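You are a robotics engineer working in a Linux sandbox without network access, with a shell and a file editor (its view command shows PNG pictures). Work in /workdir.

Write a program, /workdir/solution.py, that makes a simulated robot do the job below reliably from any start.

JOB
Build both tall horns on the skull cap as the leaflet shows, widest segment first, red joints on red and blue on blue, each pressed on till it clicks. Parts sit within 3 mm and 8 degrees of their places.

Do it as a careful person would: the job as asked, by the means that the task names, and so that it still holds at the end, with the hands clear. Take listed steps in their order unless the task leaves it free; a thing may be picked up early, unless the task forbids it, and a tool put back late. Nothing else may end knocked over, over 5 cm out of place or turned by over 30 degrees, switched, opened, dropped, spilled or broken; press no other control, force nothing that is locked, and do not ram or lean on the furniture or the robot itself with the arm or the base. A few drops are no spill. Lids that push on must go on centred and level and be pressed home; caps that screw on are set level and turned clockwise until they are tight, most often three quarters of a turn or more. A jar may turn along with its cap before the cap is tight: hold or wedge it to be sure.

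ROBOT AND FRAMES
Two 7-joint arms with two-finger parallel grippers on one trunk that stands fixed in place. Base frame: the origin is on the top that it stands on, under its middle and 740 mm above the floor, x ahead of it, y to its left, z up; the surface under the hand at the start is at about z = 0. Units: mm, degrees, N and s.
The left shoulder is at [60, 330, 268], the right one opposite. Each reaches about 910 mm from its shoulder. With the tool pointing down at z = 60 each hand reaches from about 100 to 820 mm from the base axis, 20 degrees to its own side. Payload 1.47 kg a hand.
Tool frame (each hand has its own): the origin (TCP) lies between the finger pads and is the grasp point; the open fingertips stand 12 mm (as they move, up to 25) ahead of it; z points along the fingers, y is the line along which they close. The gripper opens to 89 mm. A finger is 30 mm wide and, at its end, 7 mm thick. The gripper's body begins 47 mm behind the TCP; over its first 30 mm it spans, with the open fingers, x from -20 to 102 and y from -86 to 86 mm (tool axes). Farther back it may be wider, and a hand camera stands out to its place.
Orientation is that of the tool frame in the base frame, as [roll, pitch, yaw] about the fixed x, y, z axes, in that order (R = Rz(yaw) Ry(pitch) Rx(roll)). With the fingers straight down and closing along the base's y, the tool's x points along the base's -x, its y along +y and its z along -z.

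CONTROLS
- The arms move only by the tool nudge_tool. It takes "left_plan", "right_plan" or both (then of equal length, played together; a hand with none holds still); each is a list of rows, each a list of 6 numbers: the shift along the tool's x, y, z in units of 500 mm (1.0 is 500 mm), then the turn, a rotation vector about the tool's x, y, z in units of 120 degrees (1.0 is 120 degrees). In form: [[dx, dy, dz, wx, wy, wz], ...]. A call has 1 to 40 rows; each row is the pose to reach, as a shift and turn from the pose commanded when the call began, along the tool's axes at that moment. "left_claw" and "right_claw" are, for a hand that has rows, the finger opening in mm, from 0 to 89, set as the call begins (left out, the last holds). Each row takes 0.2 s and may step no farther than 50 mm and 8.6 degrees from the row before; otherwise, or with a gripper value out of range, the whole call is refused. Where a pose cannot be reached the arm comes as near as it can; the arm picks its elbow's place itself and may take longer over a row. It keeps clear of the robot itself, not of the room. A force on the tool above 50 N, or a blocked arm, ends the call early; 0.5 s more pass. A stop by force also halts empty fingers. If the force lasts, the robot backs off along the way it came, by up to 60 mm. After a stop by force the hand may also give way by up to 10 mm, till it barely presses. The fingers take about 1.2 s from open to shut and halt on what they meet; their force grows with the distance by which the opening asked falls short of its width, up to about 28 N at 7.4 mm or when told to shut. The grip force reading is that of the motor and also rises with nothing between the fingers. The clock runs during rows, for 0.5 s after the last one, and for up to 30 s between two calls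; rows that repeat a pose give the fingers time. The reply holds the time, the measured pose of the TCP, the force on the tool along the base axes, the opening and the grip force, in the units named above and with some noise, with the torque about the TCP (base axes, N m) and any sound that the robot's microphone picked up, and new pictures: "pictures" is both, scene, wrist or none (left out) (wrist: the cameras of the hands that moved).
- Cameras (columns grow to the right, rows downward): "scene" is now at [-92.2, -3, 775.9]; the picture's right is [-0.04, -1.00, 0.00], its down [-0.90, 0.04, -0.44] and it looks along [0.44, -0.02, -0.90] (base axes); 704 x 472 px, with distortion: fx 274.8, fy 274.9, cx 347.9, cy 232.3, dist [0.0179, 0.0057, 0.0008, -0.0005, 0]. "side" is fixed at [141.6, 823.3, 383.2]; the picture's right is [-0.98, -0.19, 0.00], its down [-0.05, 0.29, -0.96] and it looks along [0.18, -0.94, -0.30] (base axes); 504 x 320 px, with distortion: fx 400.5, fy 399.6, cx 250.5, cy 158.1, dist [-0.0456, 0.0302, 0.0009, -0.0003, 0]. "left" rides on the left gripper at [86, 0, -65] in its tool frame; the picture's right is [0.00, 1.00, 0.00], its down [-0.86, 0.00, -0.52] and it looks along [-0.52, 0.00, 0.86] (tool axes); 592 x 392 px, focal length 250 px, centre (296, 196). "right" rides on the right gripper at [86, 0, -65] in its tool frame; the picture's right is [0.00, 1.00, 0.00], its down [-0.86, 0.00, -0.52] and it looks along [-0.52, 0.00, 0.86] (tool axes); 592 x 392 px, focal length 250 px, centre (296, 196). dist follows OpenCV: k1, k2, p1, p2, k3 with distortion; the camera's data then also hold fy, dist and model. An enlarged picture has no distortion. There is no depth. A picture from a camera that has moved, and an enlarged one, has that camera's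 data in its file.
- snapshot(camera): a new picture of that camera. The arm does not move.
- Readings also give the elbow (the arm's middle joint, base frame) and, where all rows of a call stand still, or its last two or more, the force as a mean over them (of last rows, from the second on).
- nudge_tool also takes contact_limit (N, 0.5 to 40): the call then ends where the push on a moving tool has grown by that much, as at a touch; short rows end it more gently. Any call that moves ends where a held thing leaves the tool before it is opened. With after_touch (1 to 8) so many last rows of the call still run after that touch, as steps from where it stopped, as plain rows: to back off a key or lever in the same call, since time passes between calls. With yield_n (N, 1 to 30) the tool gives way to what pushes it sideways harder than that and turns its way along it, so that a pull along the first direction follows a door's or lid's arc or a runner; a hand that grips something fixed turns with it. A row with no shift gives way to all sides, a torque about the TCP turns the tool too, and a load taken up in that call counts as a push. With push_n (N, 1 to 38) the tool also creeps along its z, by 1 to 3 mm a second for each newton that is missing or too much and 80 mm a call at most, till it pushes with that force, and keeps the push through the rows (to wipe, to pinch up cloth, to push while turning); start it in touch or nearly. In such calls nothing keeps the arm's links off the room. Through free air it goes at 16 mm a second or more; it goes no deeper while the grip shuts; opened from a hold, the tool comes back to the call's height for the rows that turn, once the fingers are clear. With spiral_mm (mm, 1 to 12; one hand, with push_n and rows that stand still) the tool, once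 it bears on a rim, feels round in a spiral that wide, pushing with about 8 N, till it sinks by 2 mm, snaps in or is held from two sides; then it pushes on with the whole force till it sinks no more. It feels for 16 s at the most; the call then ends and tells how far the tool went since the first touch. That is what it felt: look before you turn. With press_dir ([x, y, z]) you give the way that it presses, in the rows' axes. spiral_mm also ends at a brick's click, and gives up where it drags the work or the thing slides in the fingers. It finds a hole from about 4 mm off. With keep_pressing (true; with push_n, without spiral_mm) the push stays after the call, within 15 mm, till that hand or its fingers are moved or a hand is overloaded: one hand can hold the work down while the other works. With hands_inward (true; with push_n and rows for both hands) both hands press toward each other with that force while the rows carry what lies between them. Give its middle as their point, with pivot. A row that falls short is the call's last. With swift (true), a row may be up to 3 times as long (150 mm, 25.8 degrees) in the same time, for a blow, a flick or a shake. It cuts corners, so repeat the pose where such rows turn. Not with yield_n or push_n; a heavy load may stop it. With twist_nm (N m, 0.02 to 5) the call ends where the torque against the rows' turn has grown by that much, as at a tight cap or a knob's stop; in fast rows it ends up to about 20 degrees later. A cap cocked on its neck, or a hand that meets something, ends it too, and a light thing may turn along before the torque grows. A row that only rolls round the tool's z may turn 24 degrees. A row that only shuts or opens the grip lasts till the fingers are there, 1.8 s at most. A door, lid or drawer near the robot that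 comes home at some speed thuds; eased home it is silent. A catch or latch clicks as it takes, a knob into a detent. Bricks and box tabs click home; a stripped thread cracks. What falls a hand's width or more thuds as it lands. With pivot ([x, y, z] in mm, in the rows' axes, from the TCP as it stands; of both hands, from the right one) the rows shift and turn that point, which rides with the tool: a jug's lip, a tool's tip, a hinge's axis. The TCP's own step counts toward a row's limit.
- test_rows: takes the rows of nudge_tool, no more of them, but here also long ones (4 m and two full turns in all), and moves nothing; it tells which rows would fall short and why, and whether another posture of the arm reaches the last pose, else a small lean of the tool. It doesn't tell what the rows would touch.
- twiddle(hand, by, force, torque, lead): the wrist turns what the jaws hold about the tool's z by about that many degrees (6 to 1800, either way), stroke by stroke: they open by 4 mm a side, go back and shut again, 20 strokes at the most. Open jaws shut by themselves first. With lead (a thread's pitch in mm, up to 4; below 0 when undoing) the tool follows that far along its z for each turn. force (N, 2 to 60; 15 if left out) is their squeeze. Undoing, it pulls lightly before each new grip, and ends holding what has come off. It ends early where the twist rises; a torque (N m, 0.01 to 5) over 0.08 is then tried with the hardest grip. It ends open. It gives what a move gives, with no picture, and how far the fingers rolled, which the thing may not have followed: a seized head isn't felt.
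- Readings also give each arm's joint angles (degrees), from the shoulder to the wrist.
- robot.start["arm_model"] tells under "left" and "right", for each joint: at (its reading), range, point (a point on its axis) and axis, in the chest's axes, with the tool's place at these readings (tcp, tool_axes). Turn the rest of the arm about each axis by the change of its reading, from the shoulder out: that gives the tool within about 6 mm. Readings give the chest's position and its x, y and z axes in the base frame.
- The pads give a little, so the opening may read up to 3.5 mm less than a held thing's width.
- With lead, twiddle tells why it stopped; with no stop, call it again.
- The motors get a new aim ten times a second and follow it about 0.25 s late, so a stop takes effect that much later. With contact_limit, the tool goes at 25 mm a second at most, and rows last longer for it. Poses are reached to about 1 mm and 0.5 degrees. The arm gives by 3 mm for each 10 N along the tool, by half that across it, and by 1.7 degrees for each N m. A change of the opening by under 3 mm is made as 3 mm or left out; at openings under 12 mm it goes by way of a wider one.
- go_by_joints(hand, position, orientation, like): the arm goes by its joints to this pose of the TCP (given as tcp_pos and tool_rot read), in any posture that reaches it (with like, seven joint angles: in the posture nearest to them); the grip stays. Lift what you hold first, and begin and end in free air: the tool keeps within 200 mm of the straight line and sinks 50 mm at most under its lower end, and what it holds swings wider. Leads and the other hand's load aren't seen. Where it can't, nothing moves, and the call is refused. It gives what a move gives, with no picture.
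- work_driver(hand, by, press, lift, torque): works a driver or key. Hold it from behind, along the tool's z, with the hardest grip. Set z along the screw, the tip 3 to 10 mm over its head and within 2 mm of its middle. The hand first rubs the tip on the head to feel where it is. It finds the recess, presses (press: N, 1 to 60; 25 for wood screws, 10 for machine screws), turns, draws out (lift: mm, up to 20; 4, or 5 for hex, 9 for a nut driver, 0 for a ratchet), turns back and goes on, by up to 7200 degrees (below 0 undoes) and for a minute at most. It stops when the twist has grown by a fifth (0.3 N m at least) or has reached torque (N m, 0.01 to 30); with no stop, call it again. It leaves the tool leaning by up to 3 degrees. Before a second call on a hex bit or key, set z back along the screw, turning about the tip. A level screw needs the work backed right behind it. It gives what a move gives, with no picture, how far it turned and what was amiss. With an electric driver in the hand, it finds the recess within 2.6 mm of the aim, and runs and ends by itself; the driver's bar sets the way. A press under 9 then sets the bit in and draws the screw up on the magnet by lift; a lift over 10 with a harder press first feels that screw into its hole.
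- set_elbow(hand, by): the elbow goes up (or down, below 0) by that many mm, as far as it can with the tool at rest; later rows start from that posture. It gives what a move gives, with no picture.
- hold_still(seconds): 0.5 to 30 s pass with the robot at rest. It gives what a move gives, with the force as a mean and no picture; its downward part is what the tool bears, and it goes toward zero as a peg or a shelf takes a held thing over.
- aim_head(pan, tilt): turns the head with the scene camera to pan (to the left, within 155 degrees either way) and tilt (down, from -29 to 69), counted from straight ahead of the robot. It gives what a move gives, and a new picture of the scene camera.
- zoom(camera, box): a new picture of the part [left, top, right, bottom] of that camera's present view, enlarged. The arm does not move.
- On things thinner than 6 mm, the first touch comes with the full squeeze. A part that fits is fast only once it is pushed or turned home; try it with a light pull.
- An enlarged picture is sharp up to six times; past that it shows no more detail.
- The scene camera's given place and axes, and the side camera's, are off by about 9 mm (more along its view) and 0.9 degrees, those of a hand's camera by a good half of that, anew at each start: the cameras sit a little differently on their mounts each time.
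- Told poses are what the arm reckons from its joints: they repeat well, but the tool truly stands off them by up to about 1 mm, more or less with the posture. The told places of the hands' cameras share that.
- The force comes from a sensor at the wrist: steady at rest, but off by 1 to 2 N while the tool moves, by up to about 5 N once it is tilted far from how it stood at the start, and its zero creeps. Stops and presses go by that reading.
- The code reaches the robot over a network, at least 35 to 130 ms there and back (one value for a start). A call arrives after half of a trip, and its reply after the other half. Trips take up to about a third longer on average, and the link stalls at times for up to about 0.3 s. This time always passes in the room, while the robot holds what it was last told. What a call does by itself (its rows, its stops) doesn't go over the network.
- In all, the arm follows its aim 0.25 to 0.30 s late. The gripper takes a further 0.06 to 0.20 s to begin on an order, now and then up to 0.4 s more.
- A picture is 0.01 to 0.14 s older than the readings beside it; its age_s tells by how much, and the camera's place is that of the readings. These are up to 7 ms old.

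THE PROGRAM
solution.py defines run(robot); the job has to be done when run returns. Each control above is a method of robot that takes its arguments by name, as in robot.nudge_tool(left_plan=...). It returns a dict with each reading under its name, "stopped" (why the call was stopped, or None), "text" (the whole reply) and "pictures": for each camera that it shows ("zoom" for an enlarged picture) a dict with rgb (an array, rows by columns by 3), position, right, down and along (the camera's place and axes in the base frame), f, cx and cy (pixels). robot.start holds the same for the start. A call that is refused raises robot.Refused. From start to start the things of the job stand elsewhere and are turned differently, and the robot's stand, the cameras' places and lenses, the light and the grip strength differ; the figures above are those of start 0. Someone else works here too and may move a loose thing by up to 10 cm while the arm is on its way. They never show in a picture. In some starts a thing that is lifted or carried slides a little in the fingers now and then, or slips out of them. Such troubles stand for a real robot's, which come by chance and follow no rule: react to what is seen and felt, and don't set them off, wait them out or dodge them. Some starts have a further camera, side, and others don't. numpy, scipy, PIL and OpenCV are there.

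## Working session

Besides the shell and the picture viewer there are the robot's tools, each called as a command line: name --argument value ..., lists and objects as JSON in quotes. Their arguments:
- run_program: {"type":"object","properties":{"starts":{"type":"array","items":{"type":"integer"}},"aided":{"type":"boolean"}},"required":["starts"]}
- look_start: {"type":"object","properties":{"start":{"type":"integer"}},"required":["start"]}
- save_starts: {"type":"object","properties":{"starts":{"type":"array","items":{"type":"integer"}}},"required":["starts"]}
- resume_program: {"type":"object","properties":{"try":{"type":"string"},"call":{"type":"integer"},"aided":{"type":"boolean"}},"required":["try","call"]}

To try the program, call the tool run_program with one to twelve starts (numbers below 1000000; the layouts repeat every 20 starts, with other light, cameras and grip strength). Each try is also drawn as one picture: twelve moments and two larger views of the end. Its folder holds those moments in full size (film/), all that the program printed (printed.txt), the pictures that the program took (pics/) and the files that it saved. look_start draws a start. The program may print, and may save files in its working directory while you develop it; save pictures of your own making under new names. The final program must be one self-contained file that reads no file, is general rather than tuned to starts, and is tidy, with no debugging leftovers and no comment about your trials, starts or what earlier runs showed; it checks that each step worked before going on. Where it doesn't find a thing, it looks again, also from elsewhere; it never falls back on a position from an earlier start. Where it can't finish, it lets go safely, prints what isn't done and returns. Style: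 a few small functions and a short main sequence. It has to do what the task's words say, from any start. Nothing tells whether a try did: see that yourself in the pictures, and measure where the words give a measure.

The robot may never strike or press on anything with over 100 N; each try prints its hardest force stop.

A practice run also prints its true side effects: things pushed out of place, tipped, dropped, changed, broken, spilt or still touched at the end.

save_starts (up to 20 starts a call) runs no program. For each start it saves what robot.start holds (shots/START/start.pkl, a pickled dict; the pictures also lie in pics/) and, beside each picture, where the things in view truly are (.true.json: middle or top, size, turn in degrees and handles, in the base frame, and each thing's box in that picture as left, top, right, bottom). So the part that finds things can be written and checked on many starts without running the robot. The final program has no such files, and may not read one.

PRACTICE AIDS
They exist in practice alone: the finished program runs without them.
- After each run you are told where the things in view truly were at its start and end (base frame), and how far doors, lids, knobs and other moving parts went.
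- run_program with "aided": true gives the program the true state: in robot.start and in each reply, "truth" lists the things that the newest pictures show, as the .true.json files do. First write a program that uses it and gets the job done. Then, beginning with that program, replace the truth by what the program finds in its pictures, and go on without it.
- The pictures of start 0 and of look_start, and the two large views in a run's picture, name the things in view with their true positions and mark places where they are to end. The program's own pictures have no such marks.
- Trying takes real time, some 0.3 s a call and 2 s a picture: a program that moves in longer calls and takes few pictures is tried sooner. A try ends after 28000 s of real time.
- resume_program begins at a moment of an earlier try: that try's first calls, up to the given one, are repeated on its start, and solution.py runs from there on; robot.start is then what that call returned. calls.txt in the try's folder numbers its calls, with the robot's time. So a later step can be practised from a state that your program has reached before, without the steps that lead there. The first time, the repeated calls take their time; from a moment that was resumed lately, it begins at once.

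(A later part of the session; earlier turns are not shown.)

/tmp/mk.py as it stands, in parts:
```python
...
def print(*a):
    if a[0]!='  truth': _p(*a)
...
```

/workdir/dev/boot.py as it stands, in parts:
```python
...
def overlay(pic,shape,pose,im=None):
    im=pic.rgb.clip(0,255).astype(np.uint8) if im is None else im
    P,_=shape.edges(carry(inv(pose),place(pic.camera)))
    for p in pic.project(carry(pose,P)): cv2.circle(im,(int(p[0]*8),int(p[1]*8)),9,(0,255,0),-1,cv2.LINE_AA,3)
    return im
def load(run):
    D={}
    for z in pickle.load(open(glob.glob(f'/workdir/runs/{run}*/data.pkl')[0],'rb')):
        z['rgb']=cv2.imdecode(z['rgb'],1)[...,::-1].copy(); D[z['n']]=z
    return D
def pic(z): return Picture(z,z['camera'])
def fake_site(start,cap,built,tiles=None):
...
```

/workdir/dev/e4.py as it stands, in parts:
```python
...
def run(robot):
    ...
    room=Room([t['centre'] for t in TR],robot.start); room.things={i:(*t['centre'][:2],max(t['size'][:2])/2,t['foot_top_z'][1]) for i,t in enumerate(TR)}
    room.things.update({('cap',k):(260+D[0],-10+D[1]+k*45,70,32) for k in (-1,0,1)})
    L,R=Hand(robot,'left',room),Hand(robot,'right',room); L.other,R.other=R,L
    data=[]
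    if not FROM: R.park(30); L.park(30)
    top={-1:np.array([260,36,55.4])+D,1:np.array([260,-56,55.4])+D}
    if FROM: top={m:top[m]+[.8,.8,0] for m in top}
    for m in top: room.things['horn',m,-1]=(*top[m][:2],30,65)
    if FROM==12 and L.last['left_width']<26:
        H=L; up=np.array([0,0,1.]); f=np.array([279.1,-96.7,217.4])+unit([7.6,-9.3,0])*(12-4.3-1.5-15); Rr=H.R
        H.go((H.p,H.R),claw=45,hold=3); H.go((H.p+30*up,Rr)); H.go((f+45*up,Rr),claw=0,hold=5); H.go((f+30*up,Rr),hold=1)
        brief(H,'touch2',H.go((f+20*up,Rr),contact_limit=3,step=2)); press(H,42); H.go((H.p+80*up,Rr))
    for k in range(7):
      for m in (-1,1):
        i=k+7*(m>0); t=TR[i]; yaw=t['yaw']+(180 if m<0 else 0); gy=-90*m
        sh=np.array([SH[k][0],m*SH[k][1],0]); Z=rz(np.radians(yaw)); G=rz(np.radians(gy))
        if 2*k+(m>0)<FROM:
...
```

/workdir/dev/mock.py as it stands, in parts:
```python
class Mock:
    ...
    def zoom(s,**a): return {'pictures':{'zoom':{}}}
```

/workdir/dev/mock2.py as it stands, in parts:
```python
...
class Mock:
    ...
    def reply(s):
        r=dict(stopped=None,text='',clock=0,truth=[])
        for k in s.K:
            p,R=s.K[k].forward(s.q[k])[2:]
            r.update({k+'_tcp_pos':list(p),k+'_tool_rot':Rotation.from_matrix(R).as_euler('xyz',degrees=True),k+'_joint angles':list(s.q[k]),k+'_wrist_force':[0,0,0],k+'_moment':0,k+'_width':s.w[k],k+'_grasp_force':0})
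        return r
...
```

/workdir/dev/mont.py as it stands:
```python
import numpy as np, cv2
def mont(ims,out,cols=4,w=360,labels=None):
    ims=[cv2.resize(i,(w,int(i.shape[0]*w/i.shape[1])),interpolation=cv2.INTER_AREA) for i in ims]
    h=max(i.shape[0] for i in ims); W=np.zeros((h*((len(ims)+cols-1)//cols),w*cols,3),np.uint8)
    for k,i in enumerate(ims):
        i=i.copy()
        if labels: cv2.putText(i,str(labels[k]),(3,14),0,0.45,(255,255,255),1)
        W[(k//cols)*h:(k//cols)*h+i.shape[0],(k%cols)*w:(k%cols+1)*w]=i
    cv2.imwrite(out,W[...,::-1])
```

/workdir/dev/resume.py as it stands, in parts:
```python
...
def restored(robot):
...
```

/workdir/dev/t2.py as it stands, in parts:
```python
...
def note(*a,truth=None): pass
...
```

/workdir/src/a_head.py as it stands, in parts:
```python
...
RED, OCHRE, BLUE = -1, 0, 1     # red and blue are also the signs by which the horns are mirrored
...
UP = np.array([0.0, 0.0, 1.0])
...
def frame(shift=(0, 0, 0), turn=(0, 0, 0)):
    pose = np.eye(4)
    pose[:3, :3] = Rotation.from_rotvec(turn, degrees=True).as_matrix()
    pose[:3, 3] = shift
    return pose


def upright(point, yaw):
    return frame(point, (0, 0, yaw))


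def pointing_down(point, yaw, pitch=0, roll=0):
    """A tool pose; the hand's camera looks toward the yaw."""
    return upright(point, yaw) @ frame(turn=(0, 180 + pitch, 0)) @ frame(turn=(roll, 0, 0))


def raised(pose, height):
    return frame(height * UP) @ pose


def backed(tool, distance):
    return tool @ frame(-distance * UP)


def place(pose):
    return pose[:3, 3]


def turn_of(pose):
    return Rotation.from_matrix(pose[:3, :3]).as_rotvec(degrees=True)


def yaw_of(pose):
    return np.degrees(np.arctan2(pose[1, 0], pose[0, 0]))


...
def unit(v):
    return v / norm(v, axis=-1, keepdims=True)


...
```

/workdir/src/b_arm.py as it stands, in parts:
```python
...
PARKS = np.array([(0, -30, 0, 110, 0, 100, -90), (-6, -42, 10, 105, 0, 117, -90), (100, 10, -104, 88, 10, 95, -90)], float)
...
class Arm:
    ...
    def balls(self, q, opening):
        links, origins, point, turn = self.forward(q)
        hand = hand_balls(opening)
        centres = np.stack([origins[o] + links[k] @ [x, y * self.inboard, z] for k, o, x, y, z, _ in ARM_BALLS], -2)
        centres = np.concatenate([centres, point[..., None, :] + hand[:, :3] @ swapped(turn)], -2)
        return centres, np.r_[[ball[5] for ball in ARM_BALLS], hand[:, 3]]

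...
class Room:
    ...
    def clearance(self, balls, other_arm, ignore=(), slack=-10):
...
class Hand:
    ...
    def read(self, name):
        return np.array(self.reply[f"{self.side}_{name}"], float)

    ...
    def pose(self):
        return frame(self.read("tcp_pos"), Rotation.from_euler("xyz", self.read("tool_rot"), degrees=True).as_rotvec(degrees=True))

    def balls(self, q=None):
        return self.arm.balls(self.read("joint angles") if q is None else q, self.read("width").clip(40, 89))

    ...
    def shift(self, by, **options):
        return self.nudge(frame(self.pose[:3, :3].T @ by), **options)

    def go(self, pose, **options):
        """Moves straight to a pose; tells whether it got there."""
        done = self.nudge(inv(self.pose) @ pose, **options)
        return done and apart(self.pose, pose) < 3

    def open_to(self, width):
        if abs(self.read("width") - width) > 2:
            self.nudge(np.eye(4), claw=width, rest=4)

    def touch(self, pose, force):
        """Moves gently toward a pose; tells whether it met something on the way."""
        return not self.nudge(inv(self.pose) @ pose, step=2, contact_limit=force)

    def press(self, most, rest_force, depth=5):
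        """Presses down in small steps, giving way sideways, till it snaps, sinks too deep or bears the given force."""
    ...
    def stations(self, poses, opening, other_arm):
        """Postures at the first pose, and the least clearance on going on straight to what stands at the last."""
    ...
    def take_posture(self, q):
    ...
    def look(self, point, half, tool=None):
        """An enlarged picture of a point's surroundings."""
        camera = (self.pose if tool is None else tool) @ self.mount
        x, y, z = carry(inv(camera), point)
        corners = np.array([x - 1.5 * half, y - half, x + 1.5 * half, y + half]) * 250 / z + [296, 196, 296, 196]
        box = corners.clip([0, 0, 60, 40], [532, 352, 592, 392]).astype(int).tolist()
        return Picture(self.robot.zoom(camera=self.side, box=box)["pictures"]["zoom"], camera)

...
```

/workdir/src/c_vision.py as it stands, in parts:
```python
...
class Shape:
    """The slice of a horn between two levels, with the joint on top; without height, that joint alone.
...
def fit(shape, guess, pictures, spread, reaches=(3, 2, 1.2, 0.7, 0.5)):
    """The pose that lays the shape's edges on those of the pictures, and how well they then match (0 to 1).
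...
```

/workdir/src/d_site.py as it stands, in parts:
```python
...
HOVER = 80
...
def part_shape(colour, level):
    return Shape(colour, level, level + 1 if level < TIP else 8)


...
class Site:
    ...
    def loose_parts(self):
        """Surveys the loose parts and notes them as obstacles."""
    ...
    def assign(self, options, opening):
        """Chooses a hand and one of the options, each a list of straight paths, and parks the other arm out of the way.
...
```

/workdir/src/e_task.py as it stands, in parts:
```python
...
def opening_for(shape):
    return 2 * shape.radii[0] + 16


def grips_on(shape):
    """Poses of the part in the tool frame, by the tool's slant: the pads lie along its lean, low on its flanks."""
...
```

View /tmp/m.png

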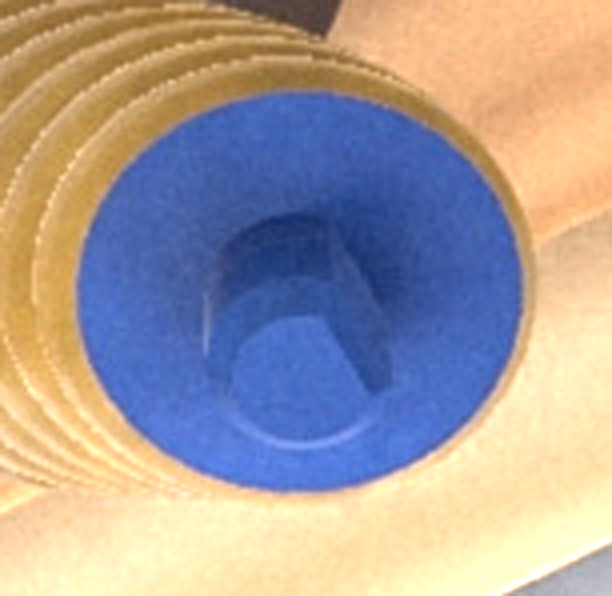

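resume_program --try "034_start0" --call 671 --aided true

```text
start 0: the program ran to its end; ended at 973 s after 54 calls; force stops 0; side effects: th blue6 is still touched; picture: runs/035_start0/film.png
truly, at the start (base frame, mm): red-jointed horn segment middle [365.0, 230.0, 27.0], turned -81.0 degrees; red-jointed horn segment middle [274.0, 281.0, 27.0], turned -62.0 degrees; red-jointed horn segment middle [194.0, 164.0, 27.0], turned -71.0 degrees; red-jointed horn segment middle [363.0, 320.0, 26.0], turned -109.0 degrees; red-jointed horn segment middle [195.0, 254.0, 26.0], turned -104.0 degrees; red-jointed horn segment middle [361.0, 144.0, 26.0], turned -64.0 degrees; red-jointed horn tip middle [283.0, 183.0, 36.0], turned -125.0 degrees; blue-jointed horn segment middle [275.0, -300.0, 27.0], turned -67.0 degrees; blue-jointed horn segment middle [361.0, -161.0, 27.0], turned -69.0 degrees; blue-jointed horn segment middle [361.0, -339.0, 27.0], turned -92.0 degrees; blue-jointed horn segment middle [278.0, -210.0, 26.0], turned -104.0 degrees; blue-jointed horn segment middle [366.0, -255.0, 26.0], turned -105.0 degrees; blue-jointed horn segment middle [194.0, -274.0, 26.0], turned -107.0 degrees; blue-jointed horn tip middle [200.0, -181.0, 36.0], turned -94.0 degrees; tall horn leaflet middle [543.0, -53.0, 133.0], turned -96.0 degrees; skull cap middle [260.0, -10.0, 37.0], turned -90.0 degrees
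truly, at the end (base frame, mm): red-jointed horn segment middle [261.0, 36.0, 73.0], turned -90.0 degrees; red-jointed horn segment middle [262.0, 39.0, 100.0], turned -88.0 degrees; red-jointed horn segment middle [265.0, 47.0, 127.0], turned -90.0 degrees; red-jointed horn segment middle [269.0, 58.0, 153.0], turned -91.0 degrees; red-jointed horn segment middle [275.0, 70.0, 180.0], turned -90.0 degrees; red-jointed horn segment middle [282.0, 81.0, 207.0], turned -90.0 degrees; red-jointed horn tip middle [283.0, 183.0, 36.0], turned -125.0 degrees; blue-jointed horn segment middle [261.0, -56.0, 73.0], turned -91.0 degrees; blue-jointed horn segment middle [262.0, -60.0, 100.0], turned -91.0 degrees; blue-jointed horn segment middle [265.0, -67.0, 127.0], turned -90.0 degrees; blue-jointed horn segment middle [269.0, -78.0, 153.0], turned -90.0 degrees; blue-jointed horn segment middle [275.0, -90.0, 180.0], turned -91.0 degrees; blue-jointed horn segment middle [281.0, -101.0, 207.0], turned -91.0 degrees; blue-jointed horn tip middle [294.0, -108.0, 256.0], turned -97.0 degrees; skull cap middle [261.0, -10.0, 37.0], turned -90.0 degrees; tall horn board middle [281.0, -10.0, 5.0], turned -90.0 degrees
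calls 54 clock 973.5
```

```bash
cd /workdir && cat runs/035_start0/notes.txt
```

```text
[5] 0 0 0 [ 0.1 -0.1 -7.3] [ 0.1 -0.2 -7.4] [ 0.3  0.2  2.7] -29.70 
[9] 0 1 0 [ 1.1 -0.1 -5.7] [ 1.2 -0.2 -5.8] [ 0.   0.2  2.7] -29.70 
[13] 0 -1 0 [-0.7 -0.5 -6.6] [-1.1 -0.2 -6.5] [ 0.4 -0.6  2.7] -29.80 
[17] 0 0 1 [ 0.4  0.3 -6.5] [ 0.5  0.7 -6.6] [-0.1 -0.5  2.6] -29.80 
[21] 0 0 -1 [ 0.4 -1.5 -7. ] [ 0.2 -1.7 -7. ] [-0.5  0.2  2.6] -29.80 
[25] 0 2 0 [ 2.3  0.1 -6. ] [ 2.3  0.  -6.1] [-0.2 -0.1  2.6] -29.50 
[29] 0 -2 0 [-2.2  0.1 -7. ] [-2.1 -0.1 -7.1] [-0.2  0.   2.6] -29.80 
[33] 0 0 2 [ 0.6  1.6 -6.5] [ 0.7  2.3 -6.2] [ 0.7 -0.9  2.5] -29.80 
[37] 0 0 -2 [ 0.4 -2.9 -5.9] [ 0.5 -2.  -5.8] [ 0.3 -1.1  2.1] -29.80 
[41] 4 0 0 [ 0.6 -0.6 -6.6] [ 0.5 -0.1 -6.4] [-0.2 -0.7  3. ] -25.50 
[45] -4 0 0 [ 0.3 -0.7 -6.5] [ 0.4 -0.8 -6.6] [-0.1 -0.2  2.7] -33.70 
[49] 8 0 0 [ 0.3 -1.  -6.5] [ 0.4 -0.2 -6.6] [ 0.5 -1.   2.4] -21.60 
[53] -8 0 0 [ 0.3 -0.5 -6.7] [ 0.3 -0.6 -6.8] [-0.1  0.   2.6] -38.00 
```

```bash
cd /workdir && cat > dev/t4.py <<'E'
def run(robot):
    site=restored(robot); hand=site.hands[1]
    hand.reply=robot.hold_still(seconds=0.5)
    base=hand.pose
    base=frame(place(base))@pointing_down((0,0,0),yaw_of(base)+180)
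    for dx,dy in product(np.arange(-4,2.1,1),np.arange(-3,3.1,1)):
        p=frame((dx,dy,-3))@base
        hand.go(p,rest=2); rest=hand.read("wrist_force")
        hand.touch(raised(p,-9),3)
        hand.shift(-1.5*UP,rest=2)
        note('map',dx,dy,place(hand.pose)-place(base),hand.read("wrist_force")-rest,yaw_of(hand.pose))
        hand.shift((p[2,3]-hand.pose[2,3])*UP,rest=0)
E
python dev/resume.py 033 636 6 6 dev/t4.py
```

```text
(no output)
```

resume_program --try "034_start0" --call 671

```text
start 0: the program ran to its end; ended at 1126 s after 198 calls; force stops 0; side effects: th blue6 is still touched; picture: runs/036_start0/film.png
truly, at the start (base frame, mm): red-jointed horn segment middle [365.0, 230.0, 27.0], turned -81.0 degrees; red-jointed horn segment middle [274.0, 281.0, 27.0], turned -62.0 degrees; red-jointed horn segment middle [194.0, 164.0, 27.0], turned -71.0 degrees; red-jointed horn segment middle [363.0, 320.0, 26.0], turned -109.0 degrees; red-jointed horn segment middle [195.0, 254.0, 26.0], turned -104.0 degrees; red-jointed horn segment middle [361.0, 144.0, 26.0], turned -64.0 degrees; red-jointed horn tip middle [283.0, 183.0, 36.0], turned -125.0 degrees; blue-jointed horn segment middle [275.0, -300.0, 27.0], turned -67.0 degrees; blue-jointed horn segment middle [361.0, -161.0, 27.0], turned -69.0 degrees; blue-jointed horn segment middle [361.0, -339.0, 27.0], turned -92.0 degrees; blue-jointed horn segment middle [278.0, -210.0, 26.0], turned -104.0 degrees; blue-jointed horn segment middle [366.0, -255.0, 26.0], turned -105.0 degrees; blue-jointed horn segment middle [194.0, -274.0, 26.0], turned -107.0 degrees; blue-jointed horn tip middle [200.0, -181.0, 36.0], turned -94.0 degrees; tall horn leaflet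 middle [543.0, -53.0, 133.0], turned -96.0 degrees; skull cap middle [260.0, -10.0, 37.0], turned -90.0 degrees
truly, at the end (base frame, mm): red-jointed horn segment middle [261.0, 36.0, 73.0], turned -90.0 degrees; red-jointed horn segment middle [262.0, 39.0, 100.0], turned -88.0 degrees; red-jointed horn segment middle [265.0, 47.0, 127.0], turned -90.0 degrees; red-jointed horn segment middle [269.0, 58.0, 153.0], turned -91.0 degrees; red-jointed horn segment middle [275.0, 70.0, 180.0], turned -90.0 degrees; red-jointed horn segment middle [282.0, 81.0, 207.0], turned -90.0 degrees; red-jointed horn tip middle [284.0, 183.0, 36.0], turned -125.0 degrees; blue-jointed horn segment middle [261.0, -56.0, 73.0], turned -91.0 degrees; blue-jointed horn segment middle [262.0, -60.0, 100.0], turned -91.0 degrees; blue-jointed horn segment middle [265.0, -67.0, 127.0], turned -90.0 degrees; blue-jointed horn segment middle [269.0, -78.0, 153.0], turned -90.0 degrees; blue-jointed horn segment middle [275.0, -90.0, 180.0], turned -91.0 degrees; blue-jointed horn segment middle [282.0, -101.0, 207.0], turned -91.0 degrees; blue-jointed horn tip middle [295.0, -105.0, 252.0], turned -90.0 degrees; skull cap middle [261.0, -10.0, 37.0], turned -90.0 degrees; tall horn board middle [281.0, -10.0, 5.0], turned -90.0 degrees
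calls 198 clock 1126.4
```

```bash
cd /workdir && python - <<'E'
import re,numpy as np
R=[[float(x) for x in re.findall(r'-?\d+\.\d*',l)] for l in open('runs/036_start0/notes.txt') if 'map' in l]
R=np.array(R); np.set_printoptions(precision=1,suppress=True,linewidth=200)
for k,n in ((4,'z'),(2,'x'),(3,'y'),(5,'fx'),(6,'fy')):
    print(n,'rows dx -4..2, cols dy -3..3'); print(R[:,k].reshape(7,7))
E
```

```text
z rows dx -4..2, cols dy -3..3
[[-5.9 -5.9 -6.2 -6.3 -6.5 -6.2 -6. ]
 [-5.8 -5.7 -6.5 -6.7 -6.8 -6.1 -6. ]
 [-6.  -6.6 -6.9 -6.7 -7.  -5.9 -5.9]
 [-5.7 -6.6 -6.7 -7.  -6.5 -6.2 -5.9]
 [-5.6 -6.3 -6.5 -6.6 -6.8 -6.3 -5.8]
 [-5.9 -5.8 -6.2 -6.3 -6.1 -6.1 -5.7]
 [-5.7 -5.6 -5.9 -5.8 -5.7 -5.7 -5.9]]
x rows dx -4..2, cols dy -3..3
[[-3.8 -4.  -3.7 -3.9 -3.9 -3.9 -3.4]
 [-2.9 -2.4 -2.9 -2.8 -2.6 -2.7 -3. ]
 [-1.9 -1.6 -1.7 -1.3 -1.6 -1.8 -2. ]
 [-0.5 -1.  -0.8 -0.9 -0.8 -1.1 -0.7]
 [ 0.3  0.   0.   0.5  0.4  0.1  0.4]
 [ 0.9  1.   0.7  1.1  1.2  0.7  1.3]
 [ 2.2  2.5  2.   2.5  2.2  2.2  1.3]]
y rows dx -4..2, cols dy -3..3
[[-3.3 -2.1 -0.9  0.2  0.4  1.4  2.6]
 [-3.7 -2.4 -1.9 -0.3  0.4  1.6  2.6]
 [-3.5 -2.3 -1.2 -0.5  0.9  1.7  2.5]
 [-3.4 -2.4 -0.7 -0.5  0.5  1.7  2.3]
 [-3.6 -2.  -1.3 -0.8  0.7  1.5  2.6]
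 [-3.1 -2.9 -1.6 -0.3  0.8  1.   2.5]
 [-3.6 -1.8 -1.6 -0.5  0.6  1.3  2.2]]
fx rows dx -4..2, cols dy -3..3
[[ 0.2 -0.2 -0.3  0.4  0.8  0.1  0.1]
 [ 0.   0.  -0.4 -0.1  0.2 -0.1 -0.1]
 [ 0.1  0.   0.2  0.1 -0.4  0.4  0.1]
 [ 0.2  0.4  0.3  0.1  0.3  0.9  0. ]
 [-0.5  0.   0.1 -0.2  0.2  0.7 -0.3]
 [ 0.1 -0.2 -0.5 -0.5  0.2 -0.1 -0.2]
 [ 0.1  0.2 -0.2 -0.2 -0.4 -0.2  0.1]]
fy rows dx -4..2, cols dy -3..3
[[ 0.2  0.3 -0.6 -1.  -0.9 -0.2 -0.2]
 [ 0.4 -0.3 -0.1 -0.9 -0.2 -0.3 -0.3]
 [-0.1  0.4 -0.2 -0.4  0.5 -0.3  0.4]
 [-0.3  0.6 -0.9  0.3 -0.2 -1.4 -0.1]
 [ 0.7  0.3 -1.   0.6 -0.8 -0.7  0.2]
 [ 0.5  0.5  0.6  0.1  0.  -0.1 -0.3]
 [ 0.1 -1.   0.4 -0.5 -0.3 -0.2 -0.1]]
```

```bash
cd /workdir && cat > dev/t4.py <<'E'
def run(robot):
    site=restored(robot); hand=site.hands[1]
    hand.reply=robot.hold_still(seconds=0.5)
    base=hand.pose
    base=frame(place(base))@pointing_down((0,0,0),yaw_of(base)+180)
    foot=np.array([288.2,-107.4,0])
    for dyaw in (-24,-18,-12,-9,-6,-3,3,6,9,12,18,24,0):
        p=frame((-1.6,-0.1,-3))@upright(foot,dyaw)@frame(-foot)@base
        hand.go(p,rest=2); hand.go(p,rest=2); rest=hand.read("wrist_force")
        hand.touch(raised(p,-9),3)
        hand.shift(-1.5*UP,rest=2)
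        note('map',dyaw,place(hand.pose)-place(p)-3*UP,hand.read("wrist_force")-rest,yaw_of(hand.pose))
        if dyaw: hand.shift((p[2,3]-hand.pose[2,3])*UP,rest=0)
    hand.press(30,rest,9)
    note('pressed',place(hand.pose)-place(base),hand.snapped)
    hand.look(place(hand.pose)-20*UP,40)
E
python dev/resume.py 033 636 6 6 dev/t4.py
```

```text
(no output)
```

resume_program --try "034_start0" --call 671

```text
start 0: the program ran to its end; ended at 992 s after 77 calls; force stops 0; side effects: th blue6 is still touched; picture: runs/037_start0/film.png
truly, at the start (base frame, mm): red-jointed horn segment middle [365.0, 230.0, 27.0], turned -81.0 degrees; red-jointed horn segment middle [274.0, 281.0, 27.0], turned -62.0 degrees; red-jointed horn segment middle [194.0, 164.0, 27.0], turned -71.0 degrees; red-jointed horn segment middle [363.0, 320.0, 26.0], turned -109.0 degrees; red-jointed horn segment middle [195.0, 254.0, 26.0], turned -104.0 degrees; red-jointed horn segment middle [361.0, 144.0, 26.0], turned -64.0 degrees; red-jointed horn tip middle [283.0, 183.0, 36.0], turned -125.0 degrees; blue-jointed horn segment middle [275.0, -300.0, 27.0], turned -67.0 degrees; blue-jointed horn segment middle [361.0, -161.0, 27.0], turned -69.0 degrees; blue-jointed horn segment middle [361.0, -339.0, 27.0], turned -92.0 degrees; blue-jointed horn segment middle [278.0, -210.0, 26.0], turned -104.0 degrees; blue-jointed horn segment middle [366.0, -255.0, 26.0], turned -105.0 degrees; blue-jointed horn segment middle [194.0, -274.0, 26.0], turned -107.0 degrees; blue-jointed horn tip middle [200.0, -181.0, 36.0], turned -94.0 degrees; tall horn leaflet middle [543.0, -53.0, 133.0], turned -96.0 degrees; skull cap middle [260.0, -10.0, 37.0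], turned -90.0 degrees
truly, at the end (base frame, mm): red-jointed horn segment middle [261.0, 36.0, 73.0], turned -90.0 degrees; red-jointed horn segment middle [262.0, 39.0, 100.0], turned -88.0 degrees; red-jointed horn segment middle [265.0, 47.0, 127.0], turned -90.0 degrees; red-jointed horn segment middle [269.0, 58.0, 153.0], turned -91.0 degrees; red-jointed horn segment middle [275.0, 70.0, 180.0], turned -90.0 degrees; red-jointed horn segment middle [282.0, 81.0, 207.0], turned -90.0 degrees; red-jointed horn tip middle [284.0, 183.0, 36.0], turned -125.0 degrees; blue-jointed horn segment middle [261.0, -56.0, 73.0], turned -91.0 degrees; blue-jointed horn segment middle [262.0, -60.0, 100.0], turned -91.0 degrees; blue-jointed horn segment middle [265.0, -67.0, 127.0], turned -90.0 degrees; blue-jointed horn segment middle [269.0, -78.0, 153.0], turned -90.0 degrees; blue-jointed horn segment middle [275.0, -91.0, 180.0], turned -91.0 degrees; blue-jointed horn segment middle [282.0, -102.0, 207.0], turned -91.0 degrees; blue-jointed horn tip middle [293.0, -109.0, 243.0], turned -89.0 degrees; skull cap middle [261.0, -10.0, 37.0], turned -90.0 degrees; tall horn board middle [281.0, -10.0, 5.0], turned -90.0 degrees
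calls 77 clock 991.9
```

```bash
cd /workdir && cat runs/037_start0/notes.txt; tail -22 runs/037_start0/log.txt | cut -c1-200
```

```text
[6] map -24 [ 0.5 -0.1 -6.8] [-0.1 -1.   2.7] -53.60 
[11] map -18 [ 0.5 -0.4 -6.8] [ 0.2 -0.1  2.6] -47.80 
[16] map -12 [ 0.2  0.2 -6.6] [ 0.3 -1.5  2.5] -41.70 
[21] map -9 [ 0.2 -0.1 -6.9] [ 0.1  0.   2.7] -38.80 
[26] map -6 [ 0.9  0.1 -6.7] [ 0.2 -0.9  3. ] -35.80 
[31] map -3 [ 0.1 -0.5 -6.8] [ 0.2  0.1  2.3] -32.30 
[36] map 3 [ 0.4 -0.6 -7. ] [-0.1 -0.1  2.6] -26.40 
[41] map 6 [ 0.1 -0.3 -7.1] [ 0.  -0.1  2.4] -23.60 
[46] map 9 [-0.  -0.3 -6.8] [-0.1  0.4  2.5] -20.40 
[51] map 12 [-0.  -0.1 -6.5] [ 0.  -0.4  2.4] -17.70 
[56] map 18 [-0.1 -0.8 -6.5] [-0.1 -1.1  2.9] -11.30 
[61] map 24 [ 0.7  0.1 -6.5] [ 0.1 -1.1  2.5] -5.40 
[66] map 0 [ 0.4 -0.2 -7.1] [ 0.  -0.2  2.4] -29.50 
[75] SNAP between [-0.6, 1.6, 23.7] [-0.6, -0.2, 20.1]
[76] pressed [ -1.   -0.5 -13.9] True 
59 nudge_tool {'left_plan': [0.5, -0.2, 0.0, 0.1, -0.1, -0.2, 3]} -> 968.7 [288.4, -108.4, 254.6] [179.9, -0.1, -5.9] F [0.1, -0.7, 0.3] M [0.1, 0.01, 0.0] w 21.2 q [4, 7, 61, 108, -7, 68, 62] []
60 nudge_tool {'contact_limit': 3, 'left_plan': [0.6, -0.2, 9.0, 0.1, -0.1, -0.2, 6]} -> 970.3 [289.6, -108.7, 250.9] [179.9, -0.1, -5.9] F [-0.3, -0.3, 0.6] M [0.06, -0.04, -0.01] w 21.2 q [4, 8, 61,
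61 nudge_tool {'left_plan': [-0.0, -0.0, 1.5, 0.0, 0.0, 0.0, 3]} -> 971.5 [289.7, -108.2, 251.1] [179.8, -0.1, -5.4] F [0.2, -1.8, 2.8] M [0.08, -0.02, -0.01] w 21.2 q [4, 7, 61, 109, -7, 68, 62] []
   # map 24 [ 0.7  0.1 -6.5] [ 0.1 -1.1  2.5] -5.40 
62 nudge_tool {'left_plan': [0.0, 0.0, -3.5, 0.0, 0.0, 0.0, 1]} -> 972.2 [289.9, -107.9, 252.7] [179.9, 0.0, -5.4] F [-0.3, -0.5, 0.2] M [0.08, -0.06, -0.01] w 21.2 q [4, 8, 61, 108, -7, 68, 62] []
63 nudge_tool {'left_plan': [-1.3, 1.4, -1.9, 0.1, -0.0, 24.3, 7]} -> 974.2 [287.4, -109.5, 254.7] [-180.0, 0.0, -30.0] F [-0.2, -0.6, 0.4] M [0.08, -0.03, -0.01] w 21.2 q [3, 8, 63, 108, -8, 69, 38] 
64 nudge_tool {'left_plan': [0.8, -0.8, 0.1, -0.0, -0.0, -0.3, 3]} -> 975.4 [288.8, -109.4, 254.8] [180.0, 0.0, -29.5] F [0.1, -0.7, 0.3] M [0.1, 0.0, -0.01] w 21.2 q [3, 8, 63, 108, -8, 69, 39] []
65 nudge_tool {'contact_limit': 3, 'left_plan': [-0.4, -0.0, 9.2, 0.0, -0.0, 0.2, 6]} -> 976.9 [288.9, -109.2, 250.6] [180.0, 0.0, -29.5] F [-0.1, -0.4, 0.1] M [0.11, 0.01, -0.01] w 21.2 q [3, 8, 63, 
66 nudge_tool {'left_plan': [-0.0, -0.0, 1.5, 0.0, 0.0, 0.0, 3]} -> 978.0 [288.9, -109.4, 250.5] [179.9, -0.1, -29.5] F [0.1, -0.9, 2.7] M [0.09, -0.01, -0.01] w 21.2 q [3, 8, 63, 108, -8, 68, 39] []
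   # map 0 [ 0.4 -0.2 -7.1] [ 0.  -0.2  2.4] -29.50 
67 nudge_tool {'left_plan': [0.0, 0.0, 3.0, 0.0, 0.0, 0.0, 5]} -> 979.6 [289.5, -110.1, 249.7] [179.9, -0.1, -29.5] F [-0.8, 0.4, 7.6] M [0.12, 0.01, -0.01] w 21.2 q [3, 9, 63, 108, -8, 68, 39] []
68 nudge_tool {'left_plan': [-0.3, -0.1, 1.8, 0.0, 0.0, 0.0, 4]} -> 981.0 [289.3, -110.2, 249.6] [179.9, -0.3, -29.5] F [0.3, -0.2, 9.5] M [0.1, 0.01, -0.01] w 21.2 q [3, 8, 63, 108, -8, 68, 39] []
69 nudge_tool {'left_plan': [-0.0, -0.1, 1.8, 0.0, 0.0, 0.0, 4]} -> 982.4 [289.4, -110.2, 249.3] [179.8, -0.4, -29.5] F [0.2, -0.8, 11.4] M [0.08, 0.0, -0.01] w 21.2 q [3, 8, 63, 109, -8, 67, 39] []
70 nudge_tool {'left_plan': [0.0, 0.0, 1.8, 0.0, 0.0, 0.0, 4]} -> 983.7 [289.2, -110.1, 248.3] [179.8, -0.4, -29.5] F [-0.6, 0.2, 14.0] M [0.14, 0.02, -0.01] w 21.2 q [3, 8, 63, 109, -8, 67, 39] []
71 nudge_tool {'left_plan': [-0.2, -0.1, 1.8, 0.0, 0.0, 0.0, 4]} -> 985.1 [289.3, -110.3, 247.8] [179.8, -0.4, -29.5] F [-0.4, 0.5, 16.1] M [0.14, 0.03, -0.01] w 21.2 q [3, 8, 63, 109, -8, 67, 39] []
72 nudge_tool {'left_plan': [-0.2, -0.2, 1.8, 0.0, 0.0, 0.0, 4]} -> 986.5 [289.4, -110.6, 247.7] [179.8, -0.5, -29.5] F [-1.0, 1.0, 18.1] M [0.18, 0.0, -0.01] w 21.2 q [3, 8, 63, 109, -8, 67, 39] []
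73 nudge_tool {'left_plan': [-0.4, -0.2, 1.8, 0.0, 0.0, 0.0, 4]} -> 987.8 [289.5, -110.6, 247.4] [179.7, -0.6, -29.5] F [-1.0, 0.7, 20.5] M [0.15, 0.03, 0.0] w 21.2 q [3, 8, 63, 109, -8, 67, 39] []
74 nudge_tool {'left_plan': [-0.3, -0.1, 1.8, 0.0, 0.0, 0.0, 4]} -> 989.2 [289.3, -111.0, 246.5] [179.7, -0.7, -29.5] F [-0.6, 1.6, 23.7] M [0.14, 0.01, -0.01] w 21.2 q [3, 8, 63, 109, -8, 66, 39] []
75 nudge_tool {'left_plan': [-0.4, -0.3, 1.8, 0.0, 0.0, 0.0, 4]} -> 990.6 [289.4, -110.2, 243.2] [179.8, -0.6, -29.5] F [-0.6, -0.2, 20.1] M [0.17, 0.01, 0.01] w 21.2 q [3, 8, 62, 110, -8, 66, 39] ['h
76 nudge_tool {'left_plan': [2.6, 1.6, -10.1, 0.0, 0.0, 0.0, 4]} -> 991.9 [289.1, -109.6, 243.7] [180.0, -0.1, -29.5] F [-0.6, 0.2, 4.4] M [0.11, -0.01, -0.01] w 21.2 q [4, 9, 62, 109, -9, 67, 39] []
   # pressed [ -1.   -0.5 -13.9] True 
77 zoom {'camera': 'left', 'box': [159, 169, 445, 359]}
```

```bash
cd /workdir && tail -2 runs/037_start0/calls.txt; cat > dev/t4.py <<'E'
def run(robot):
    site=restored(robot); hand=site.hands[1]
    hand.reply=robot.hold_still(seconds=0.5)
    base=pointing_down(place(hand.pose),yaw_of(hand.pose)+180)
    lean=unit(np.array([20.1,-7.1,0]))
    for up in (1,7,13,20,28):
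        hand.open_to(36)
        hand.go(frame(up*UP+lean*up*0.33)@base,rest=3)
        rest=hand.read("wrist_force")
        hand.open_to(0); z0=hand.pose[2,3]; out=[]; w=hand.read("width")
        for k in range(16):
            hand.shift(np.r_[0.2*(hand.read("wrist_force")-rest)[:2],-1.5],rest=2); f=hand.read("wrist_force")-rest
            out.append((round(z0-hand.pose[2,3],1),round(f[2]),round(float(hand.read("width")),1)))
            if f[2]>42 or z0-hand.pose[2,3]>6: break
        note('cap',up,w,hand.read("grasp_force"),[tuple(map(float,o)) for o in out])
        hand.shift(0.3*f[2]*UP)
    hand.open_to(36); hand.shift(70*UP)
    hand.look(place(base),50)
E
python dev/resume.py 033 636 6 6 dev/t4.py
```

```text
747 991.9 s nudge_tool
748 992.0 s zoom
```

resume_program --try "037_start0" --call 748

```text
start 0: the program ran to its end; ended at 1129 s after 105 calls; force stops 0; side effects: none; picture: runs/038_start0/film.png
truly, at the start (base frame, mm): red-jointed horn segment middle [365.0, 230.0, 27.0], turned -81.0 degrees; red-jointed horn segment middle [274.0, 281.0, 27.0], turned -62.0 degrees; red-jointed horn segment middle [194.0, 164.0, 27.0], turned -71.0 degrees; red-jointed horn segment middle [363.0, 320.0, 26.0], turned -109.0 degrees; red-jointed horn segment middle [195.0, 254.0, 26.0], turned -104.0 degrees; red-jointed horn segment middle [361.0, 144.0, 26.0], turned -64.0 degrees; red-jointed horn tip middle [283.0, 183.0, 36.0], turned -125.0 degrees; blue-jointed horn segment middle [275.0, -300.0, 27.0], turned -67.0 degrees; blue-jointed horn segment middle [361.0, -161.0, 27.0], turned -69.0 degrees; blue-jointed horn segment middle [361.0, -339.0, 27.0], turned -92.0 degrees; blue-jointed horn segment middle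 [278.0, -210.0, 26.0], turned -104.0 degrees; blue-jointed horn segment middle [366.0, -255.0, 26.0], turned -105.0 degrees; blue-jointed horn segment middle [194.0, -274.0, 26.0], turned -107.0 degrees; blue-jointed horn tip middle [200.0, -181.0, 36.0], turned -94.0 degrees; tall horn leaflet middle [543.0, -53.0, 133.0], turned -96.0 degrees; skull cap middle [260.0, -10.0, 37.0], turned -90.0 degrees
truly, at the end (base frame, mm): red-jointed horn segment middle [261.0, 36.0, 73.0], turned -90.0 degrees; red-jointed horn segment middle [262.0, 39.0, 100.0], turned -88.0 degrees; red-jointed horn segment middle [265.0, 47.0, 127.0], turned -90.0 degrees; red-jointed horn segment middle [269.0, 58.0, 153.0], turned -91.0 degrees; red-jointed horn segment middle [275.0, 70.0, 180.0], turned -90.0 degrees; red-jointed horn segment middle [282.0, 81.0, 207.0], turned -90.0 degrees; red-jointed horn tip middle [284.0, 183.0, 36.0], turned -125.0 degrees; blue-jointed horn segment middle [262.0, -56.0, 73.0], turned -91.0 degrees; blue-jointed horn segment middle [262.0, -60.0, 100.0], turned -91.0 degrees; blue-jointed horn segment middle [265.0, -67.0, 127.0], turned -90.0 degrees; blue-jointed horn segment middle [269.0, -78.0, 153.0], turned -90.0 degrees; blue-jointed horn segment middle [275.0, -90.0, 180.0], turned -91.0 degrees; blue-jointed horn segment middle [282.0, -101.0, 207.0], turned -91.0 degrees; blue-jointed horn tip middle [292.0, -108.0, 244.0], turned -88.0 degrees; skull cap middle [261.0, -10.0, 37.0], turned -90.0 degrees; tall horn board middle [281.0, -10.0, 5.0], turned -90.0 degrees
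calls 105 clock 1128.9
```

```bash
cd /workdir && cat runs/038_start0/notes.txt; ls runs/038_start0/pics | tail -3
```

```text
[21] cap 1 21.6 27.4 [(0.1, 2.0, 21.6), (0.2, 5.0, 21.6), (0.2, 6.0, 21.6), (0.2, 10.0, 21.6), (0.3, 12.0, 21.6), (0.4, 15.0, 21.6), (0.5, 17.0, 21.6), (1.0, 18.0, 21.6), (1.1, 22.0, 21.6), (1.1, 24.0, 21.6), (1.2, 27.0, 21.6), (1.3, 29.0, 21.6), (1.4, 32.0, 21.6), (1.7, 34.0, 21.6), (1.9, 35.0, 21.6), (2.0, 39.0, 21.6)] 
[41] cap 7 22.3 27.7 [(0.0, 3.0, 22.3), (0.2, 5.0, 22.3), (0.4, 8.0, 22.3), (0.6, 11.0, 22.3), (0.6, 12.0, 22.3), (0.7, 15.0, 22.3), (1.1, 18.0, 22.3), (1.2, 19.0, 22.3), (1.3, 22.0, 22.3), (1.5, 24.0, 22.3), (1.5, 26.0, 22.3), (1.4, 29.0, 22.3), (1.5, 31.0, 22.3), (1.7, 34.0, 22.3), (1.8, 36.0, 22.3), (2.2, 38.0, 22.3)] 
[61] cap 13 20.9 28.0 [(0.2, 3.0, 20.9), (0.4, 5.0, 20.9), (0.6, 7.0, 20.9), (0.8, 9.0, 20.9), (0.9, 12.0, 20.9), (1.0, 14.0, 20.9), (1.1, 18.0, 20.9), (1.4, 19.0, 21.2), (1.6, 21.0, 21.2), (1.7, 24.0, 21.2), (1.8, 26.0, 21.2), (2.0, 27.0, 21.2), (2.2, 31.0, 21.2), (2.4, 33.0, 21.2), (3.4, 33.0, 21.2), (4.1, 34.0, 21.6)] 
[81] cap 20 18.7 28.4 [(0.2, 3.0, 18.7), (0.5, 5.0, 18.7), (0.6, 7.0, 18.7), (1.1, 10.0, 18.7), (1.2, 12.0, 18.7), (1.4, 14.0, 18.7), (1.3, 17.0, 18.7), (1.3, 18.0, 18.7), (1.5, 20.0, 18.7), (1.9, 23.0, 18.7), (2.1, 25.0, 18.7), (2.1, 27.0, 18.7), (2.3, 30.0, 18.7), (2.4, 32.0, 18.7), (2.7, 33.0, 18.7), (2.9, 35.0, 18.7)] 
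[101] cap 28 17.3 27.9 [(0.2, 3.0, 17.3), (0.6, 5.0, 17.3), (0.7, 7.0, 17.3), (0.9, 10.0, 17.3), (1.2, 12.0, 17.3), (1.3, 14.0, 17.3), (1.4, 17.0, 17.3), (1.6, 18.0, 17.3), (1.8, 20.0, 17.3), (2.2, 23.0, 17.3), (2.4, 25.0, 17.3), (2.4, 26.0, 17.3), (2.6, 29.0, 17.3), (2.6, 31.0, 17.3), (2.9, 33.0, 17.3), (2.9, 35.0, 17.3)] 
808_scene.png
914_zoom.json
914_zoom.png
```

```bash
cd /workdir && cat > /tmp/b3.py <<'E'
exec(open('/workdir/dev/boot.py').read())
D=load('034'); shape=part_shape(BLUE,6); joint=Shape(BLUE,6,6)
def P(p,r): return frame(p,Rotation.from_euler('xyz',r,degrees=True).as_rotvec(degrees=True))
t23=P([197.3,-182.8,36.7],[179.9,0,-33.8]); t32=P([289.9,-108.9,265.4],[179.9,0.1,-29.7])
part=upright((194.9,-180.5,9.3),-94.86); grip=inv(t23)@part
ims=[overlay(pic(D[24]),shape,part)]
for n in (27,33):
    p=pic(D[n]); g,m=fit(shape,grip,[p],(1,1,0.2,0.3,0.3,1)); g2,m2=fit(shape,grip,[p],(5,)*6)
    print(n,place(grip),place(g),m,place(g2),turn_of(inv(g)@g2),m2)
    im=overlay(p,shape,g)
    if n==33:
        seat=upright((286.8,-107.7,217.5),-90.2); j=inv(t32)@seat
        j2,mj=fit(joint,j,[p],(5,5,0.2,0.3,0.3,2)); print('joint',place(j),place(j2),mj, place(t32@j2))
        im=overlay(p,joint,j,im)
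    ims.append(im)
ims=[i[:,150:440] for i in ims]
mont([cv2.resize(i,None,fx=2,fy=2,interpolation=cv2.INTER_CUBIC) for i in ims],'/tmp/m.png',cols=3,w=580)
E
python /tmp/b3.py
```

```text
27 [-3.27 -0.62 27.4 ] [-3.36  0.07 27.39] 0.6110279661314507 [-3.26  0.26 27.31] [ 0.22 -0.93 -0.45] 0.6603994089779082
33 [-3.27 -0.62 27.4 ] [-3.45  0.07 27.38] 0.5719398675317694 [-3.18  0.23 27.06] [ 0.2  -0.84 -0.31] 0.6407053433665042
joint [-3.2   0.41 47.91] [-3.61  0.52 47.92] 0.2665431422515028 [ 286.4  -107.6   217.49]
```

View /tmp/m.png

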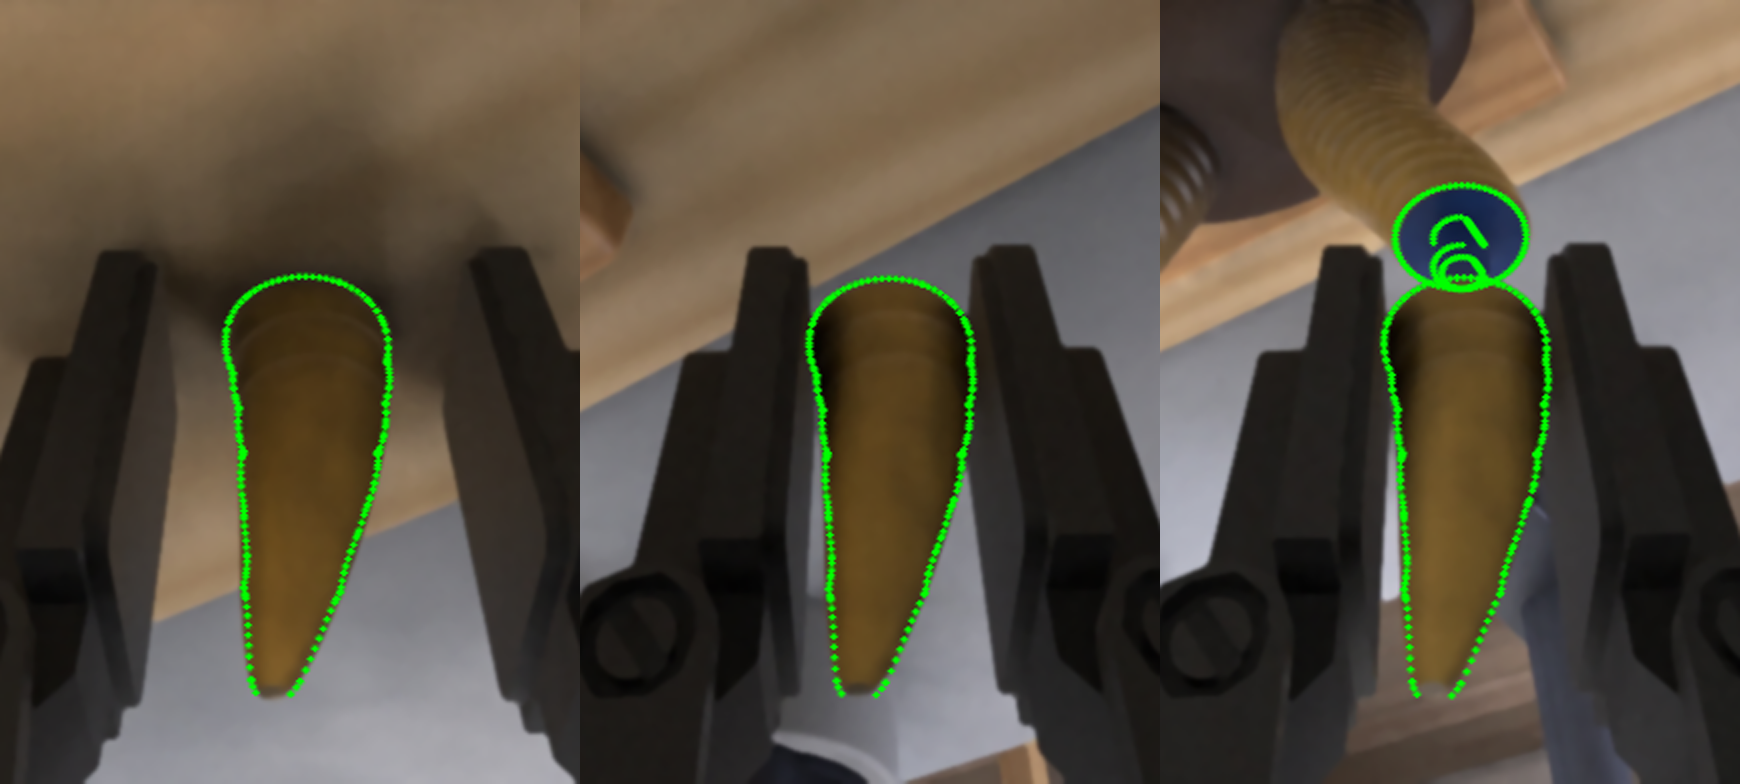

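```bash
cd /workdir && cat > /tmp/b1.py <<'E'
exec(open('/workdir/dev/boot.py').read())
D=load('034')
s=fake_site(0,upright((260,-10,55.4),0),{RED:6,BLUE:6},[D[2],D[3]])
s.tried=Counter()
r,l=s.hands
for h,q in ((r,PARKS[0]),(l,np.array([0,-47,20,169,17,58,-86.]))):
    h.take_posture(q)
s.room.right,s.room.left,s.room.far=-465,465,417
s.loose_parts()
shape=part_shape(RED,6); part=upright((279.4,185.8,9.6),53.8)
seat=s.seat(RED,6)
grips,opening=grips_on(shape),opening_for(shape)
options = {way: [[backed(part @ inv(grip), HOVER), part @ inv(grip)], [raised(seat @ inv(grip), HOVER), seat @ inv(grip)]] for way, grip in grips.items()}
hand,way=s.assign(options,opening); print(hand.side,way)
q,c=hand.stations(options[way][0],opening,hand.other.balls())
print(np.c_[q,c,s.room.clearance(hand.balls(q),hand.other.balls())][np.argsort(-c)[:5]])
print('start',s.room.clearance(hand.balls(),hand.other.balls()))
cen,rad=hand.balls(q[c.argmax()])
for k in range(len(rad)):
    cl=s.room.clearance((np.repeat(cen[k:k+1],len(rad),0),np.full(len(rad),rad[k])),hand.other.balls())
hand.reply['left_width']=opening
print('narrow',s.room.clearance(hand.balls(q[c.argmax()]),hand.other.balls()))
E
python /tmp/b1.py
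```

```text
left (0, 0, -1)
[[  7.44 -35.92  28.37 165.23  21.56  49.34   9.    25.1  -13.48]
 [ -5.41 -41.14  42.   164.24  33.1   53.7   -0.    25.1  -13.48]
 [  3.03 -37.35  33.13 164.94  25.44  50.53   6.    25.1  -13.48]
 [ -9.42 -43.54  46.06 163.82  36.88  55.74  -3.    25.1  -13.48]
 [ -1.25 -39.09  37.68 164.61  29.29  51.98   3.    25.1  -13.48]]
start 39.13569150227309
narrow 10.057827175487645
```

```bash
cd /workdir && ls; ls runs | head -50; ls runs/001*/pics runs/002*/pics | head -50
```

```text
__pycache__
dev
mk.sh
pics
runs
shots
solution.py
src
start0
002_start0
003_start0
004_start0
005_start0
006_start0
007_start0
008_start0
009_start0
010_start0
011_start0
012_start0
013_start0
014_start0
015_start0
016_start0
017_start0
018_start0
019_start1
019_start7
020_start1
020_start14
020_start2
020_start3
020_start7
020_start8
021_start2
024_start25
024_start33
024_start39
025_start0
026_start0
027_start0
028_start0
029_start0
030_start0
031_start0
032_start0
033_start0
034_start0
035_start0
036_start0
037_start0
038_start0
runs/002_start0/pics:
000_left.json
000_left.png
000_right.json
000_right.png
000_scene.json
000_scene.png
000_side.json
000_side.png
002_scene.json
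002_scene.png
003_zoom.json
003_zoom.png
004_zoom.json
004_zoom.png
005_zoom.json
005_zoom.png
006_zoom.json
006_zoom.png
007_zoom.json
007_zoom.png
008_zoom.json
008_zoom.png
009_zoom.json
009_zoom.png
010_zoom.json
010_zoom.png
011_right.json
011_right.png
012_zoom.json
012_zoom.png
013_zoom.json
013_zoom.png
014_zoom.json
014_zoom.png
015_right.json
015_right.png
017_zoom.json
017_zoom.png
018_zoom.json
018_zoom.png
019_zoom.json
019_zoom.png
020_zoom.json
020_zoom.png
021_zoom.json
021_zoom.png
022_zoom.json
022_zoom.png
023_zoom.jsonls: cannot access 'runs/001*/pics': No such file or directory
```

```bash
cd /workdir && python - <<'E'
import cv2,glob
exec(open('dev/mont.py').read())
f=sorted(glob.glob('runs/002_start0/pics/*zoom.png'))[:9]
mont([cv2.imread(x)[...,::-1] for x in f],'/tmp/m.png',cols=3,w=600,labels=[x[-12:] for x in f])
E
```

```text
(no output)
```

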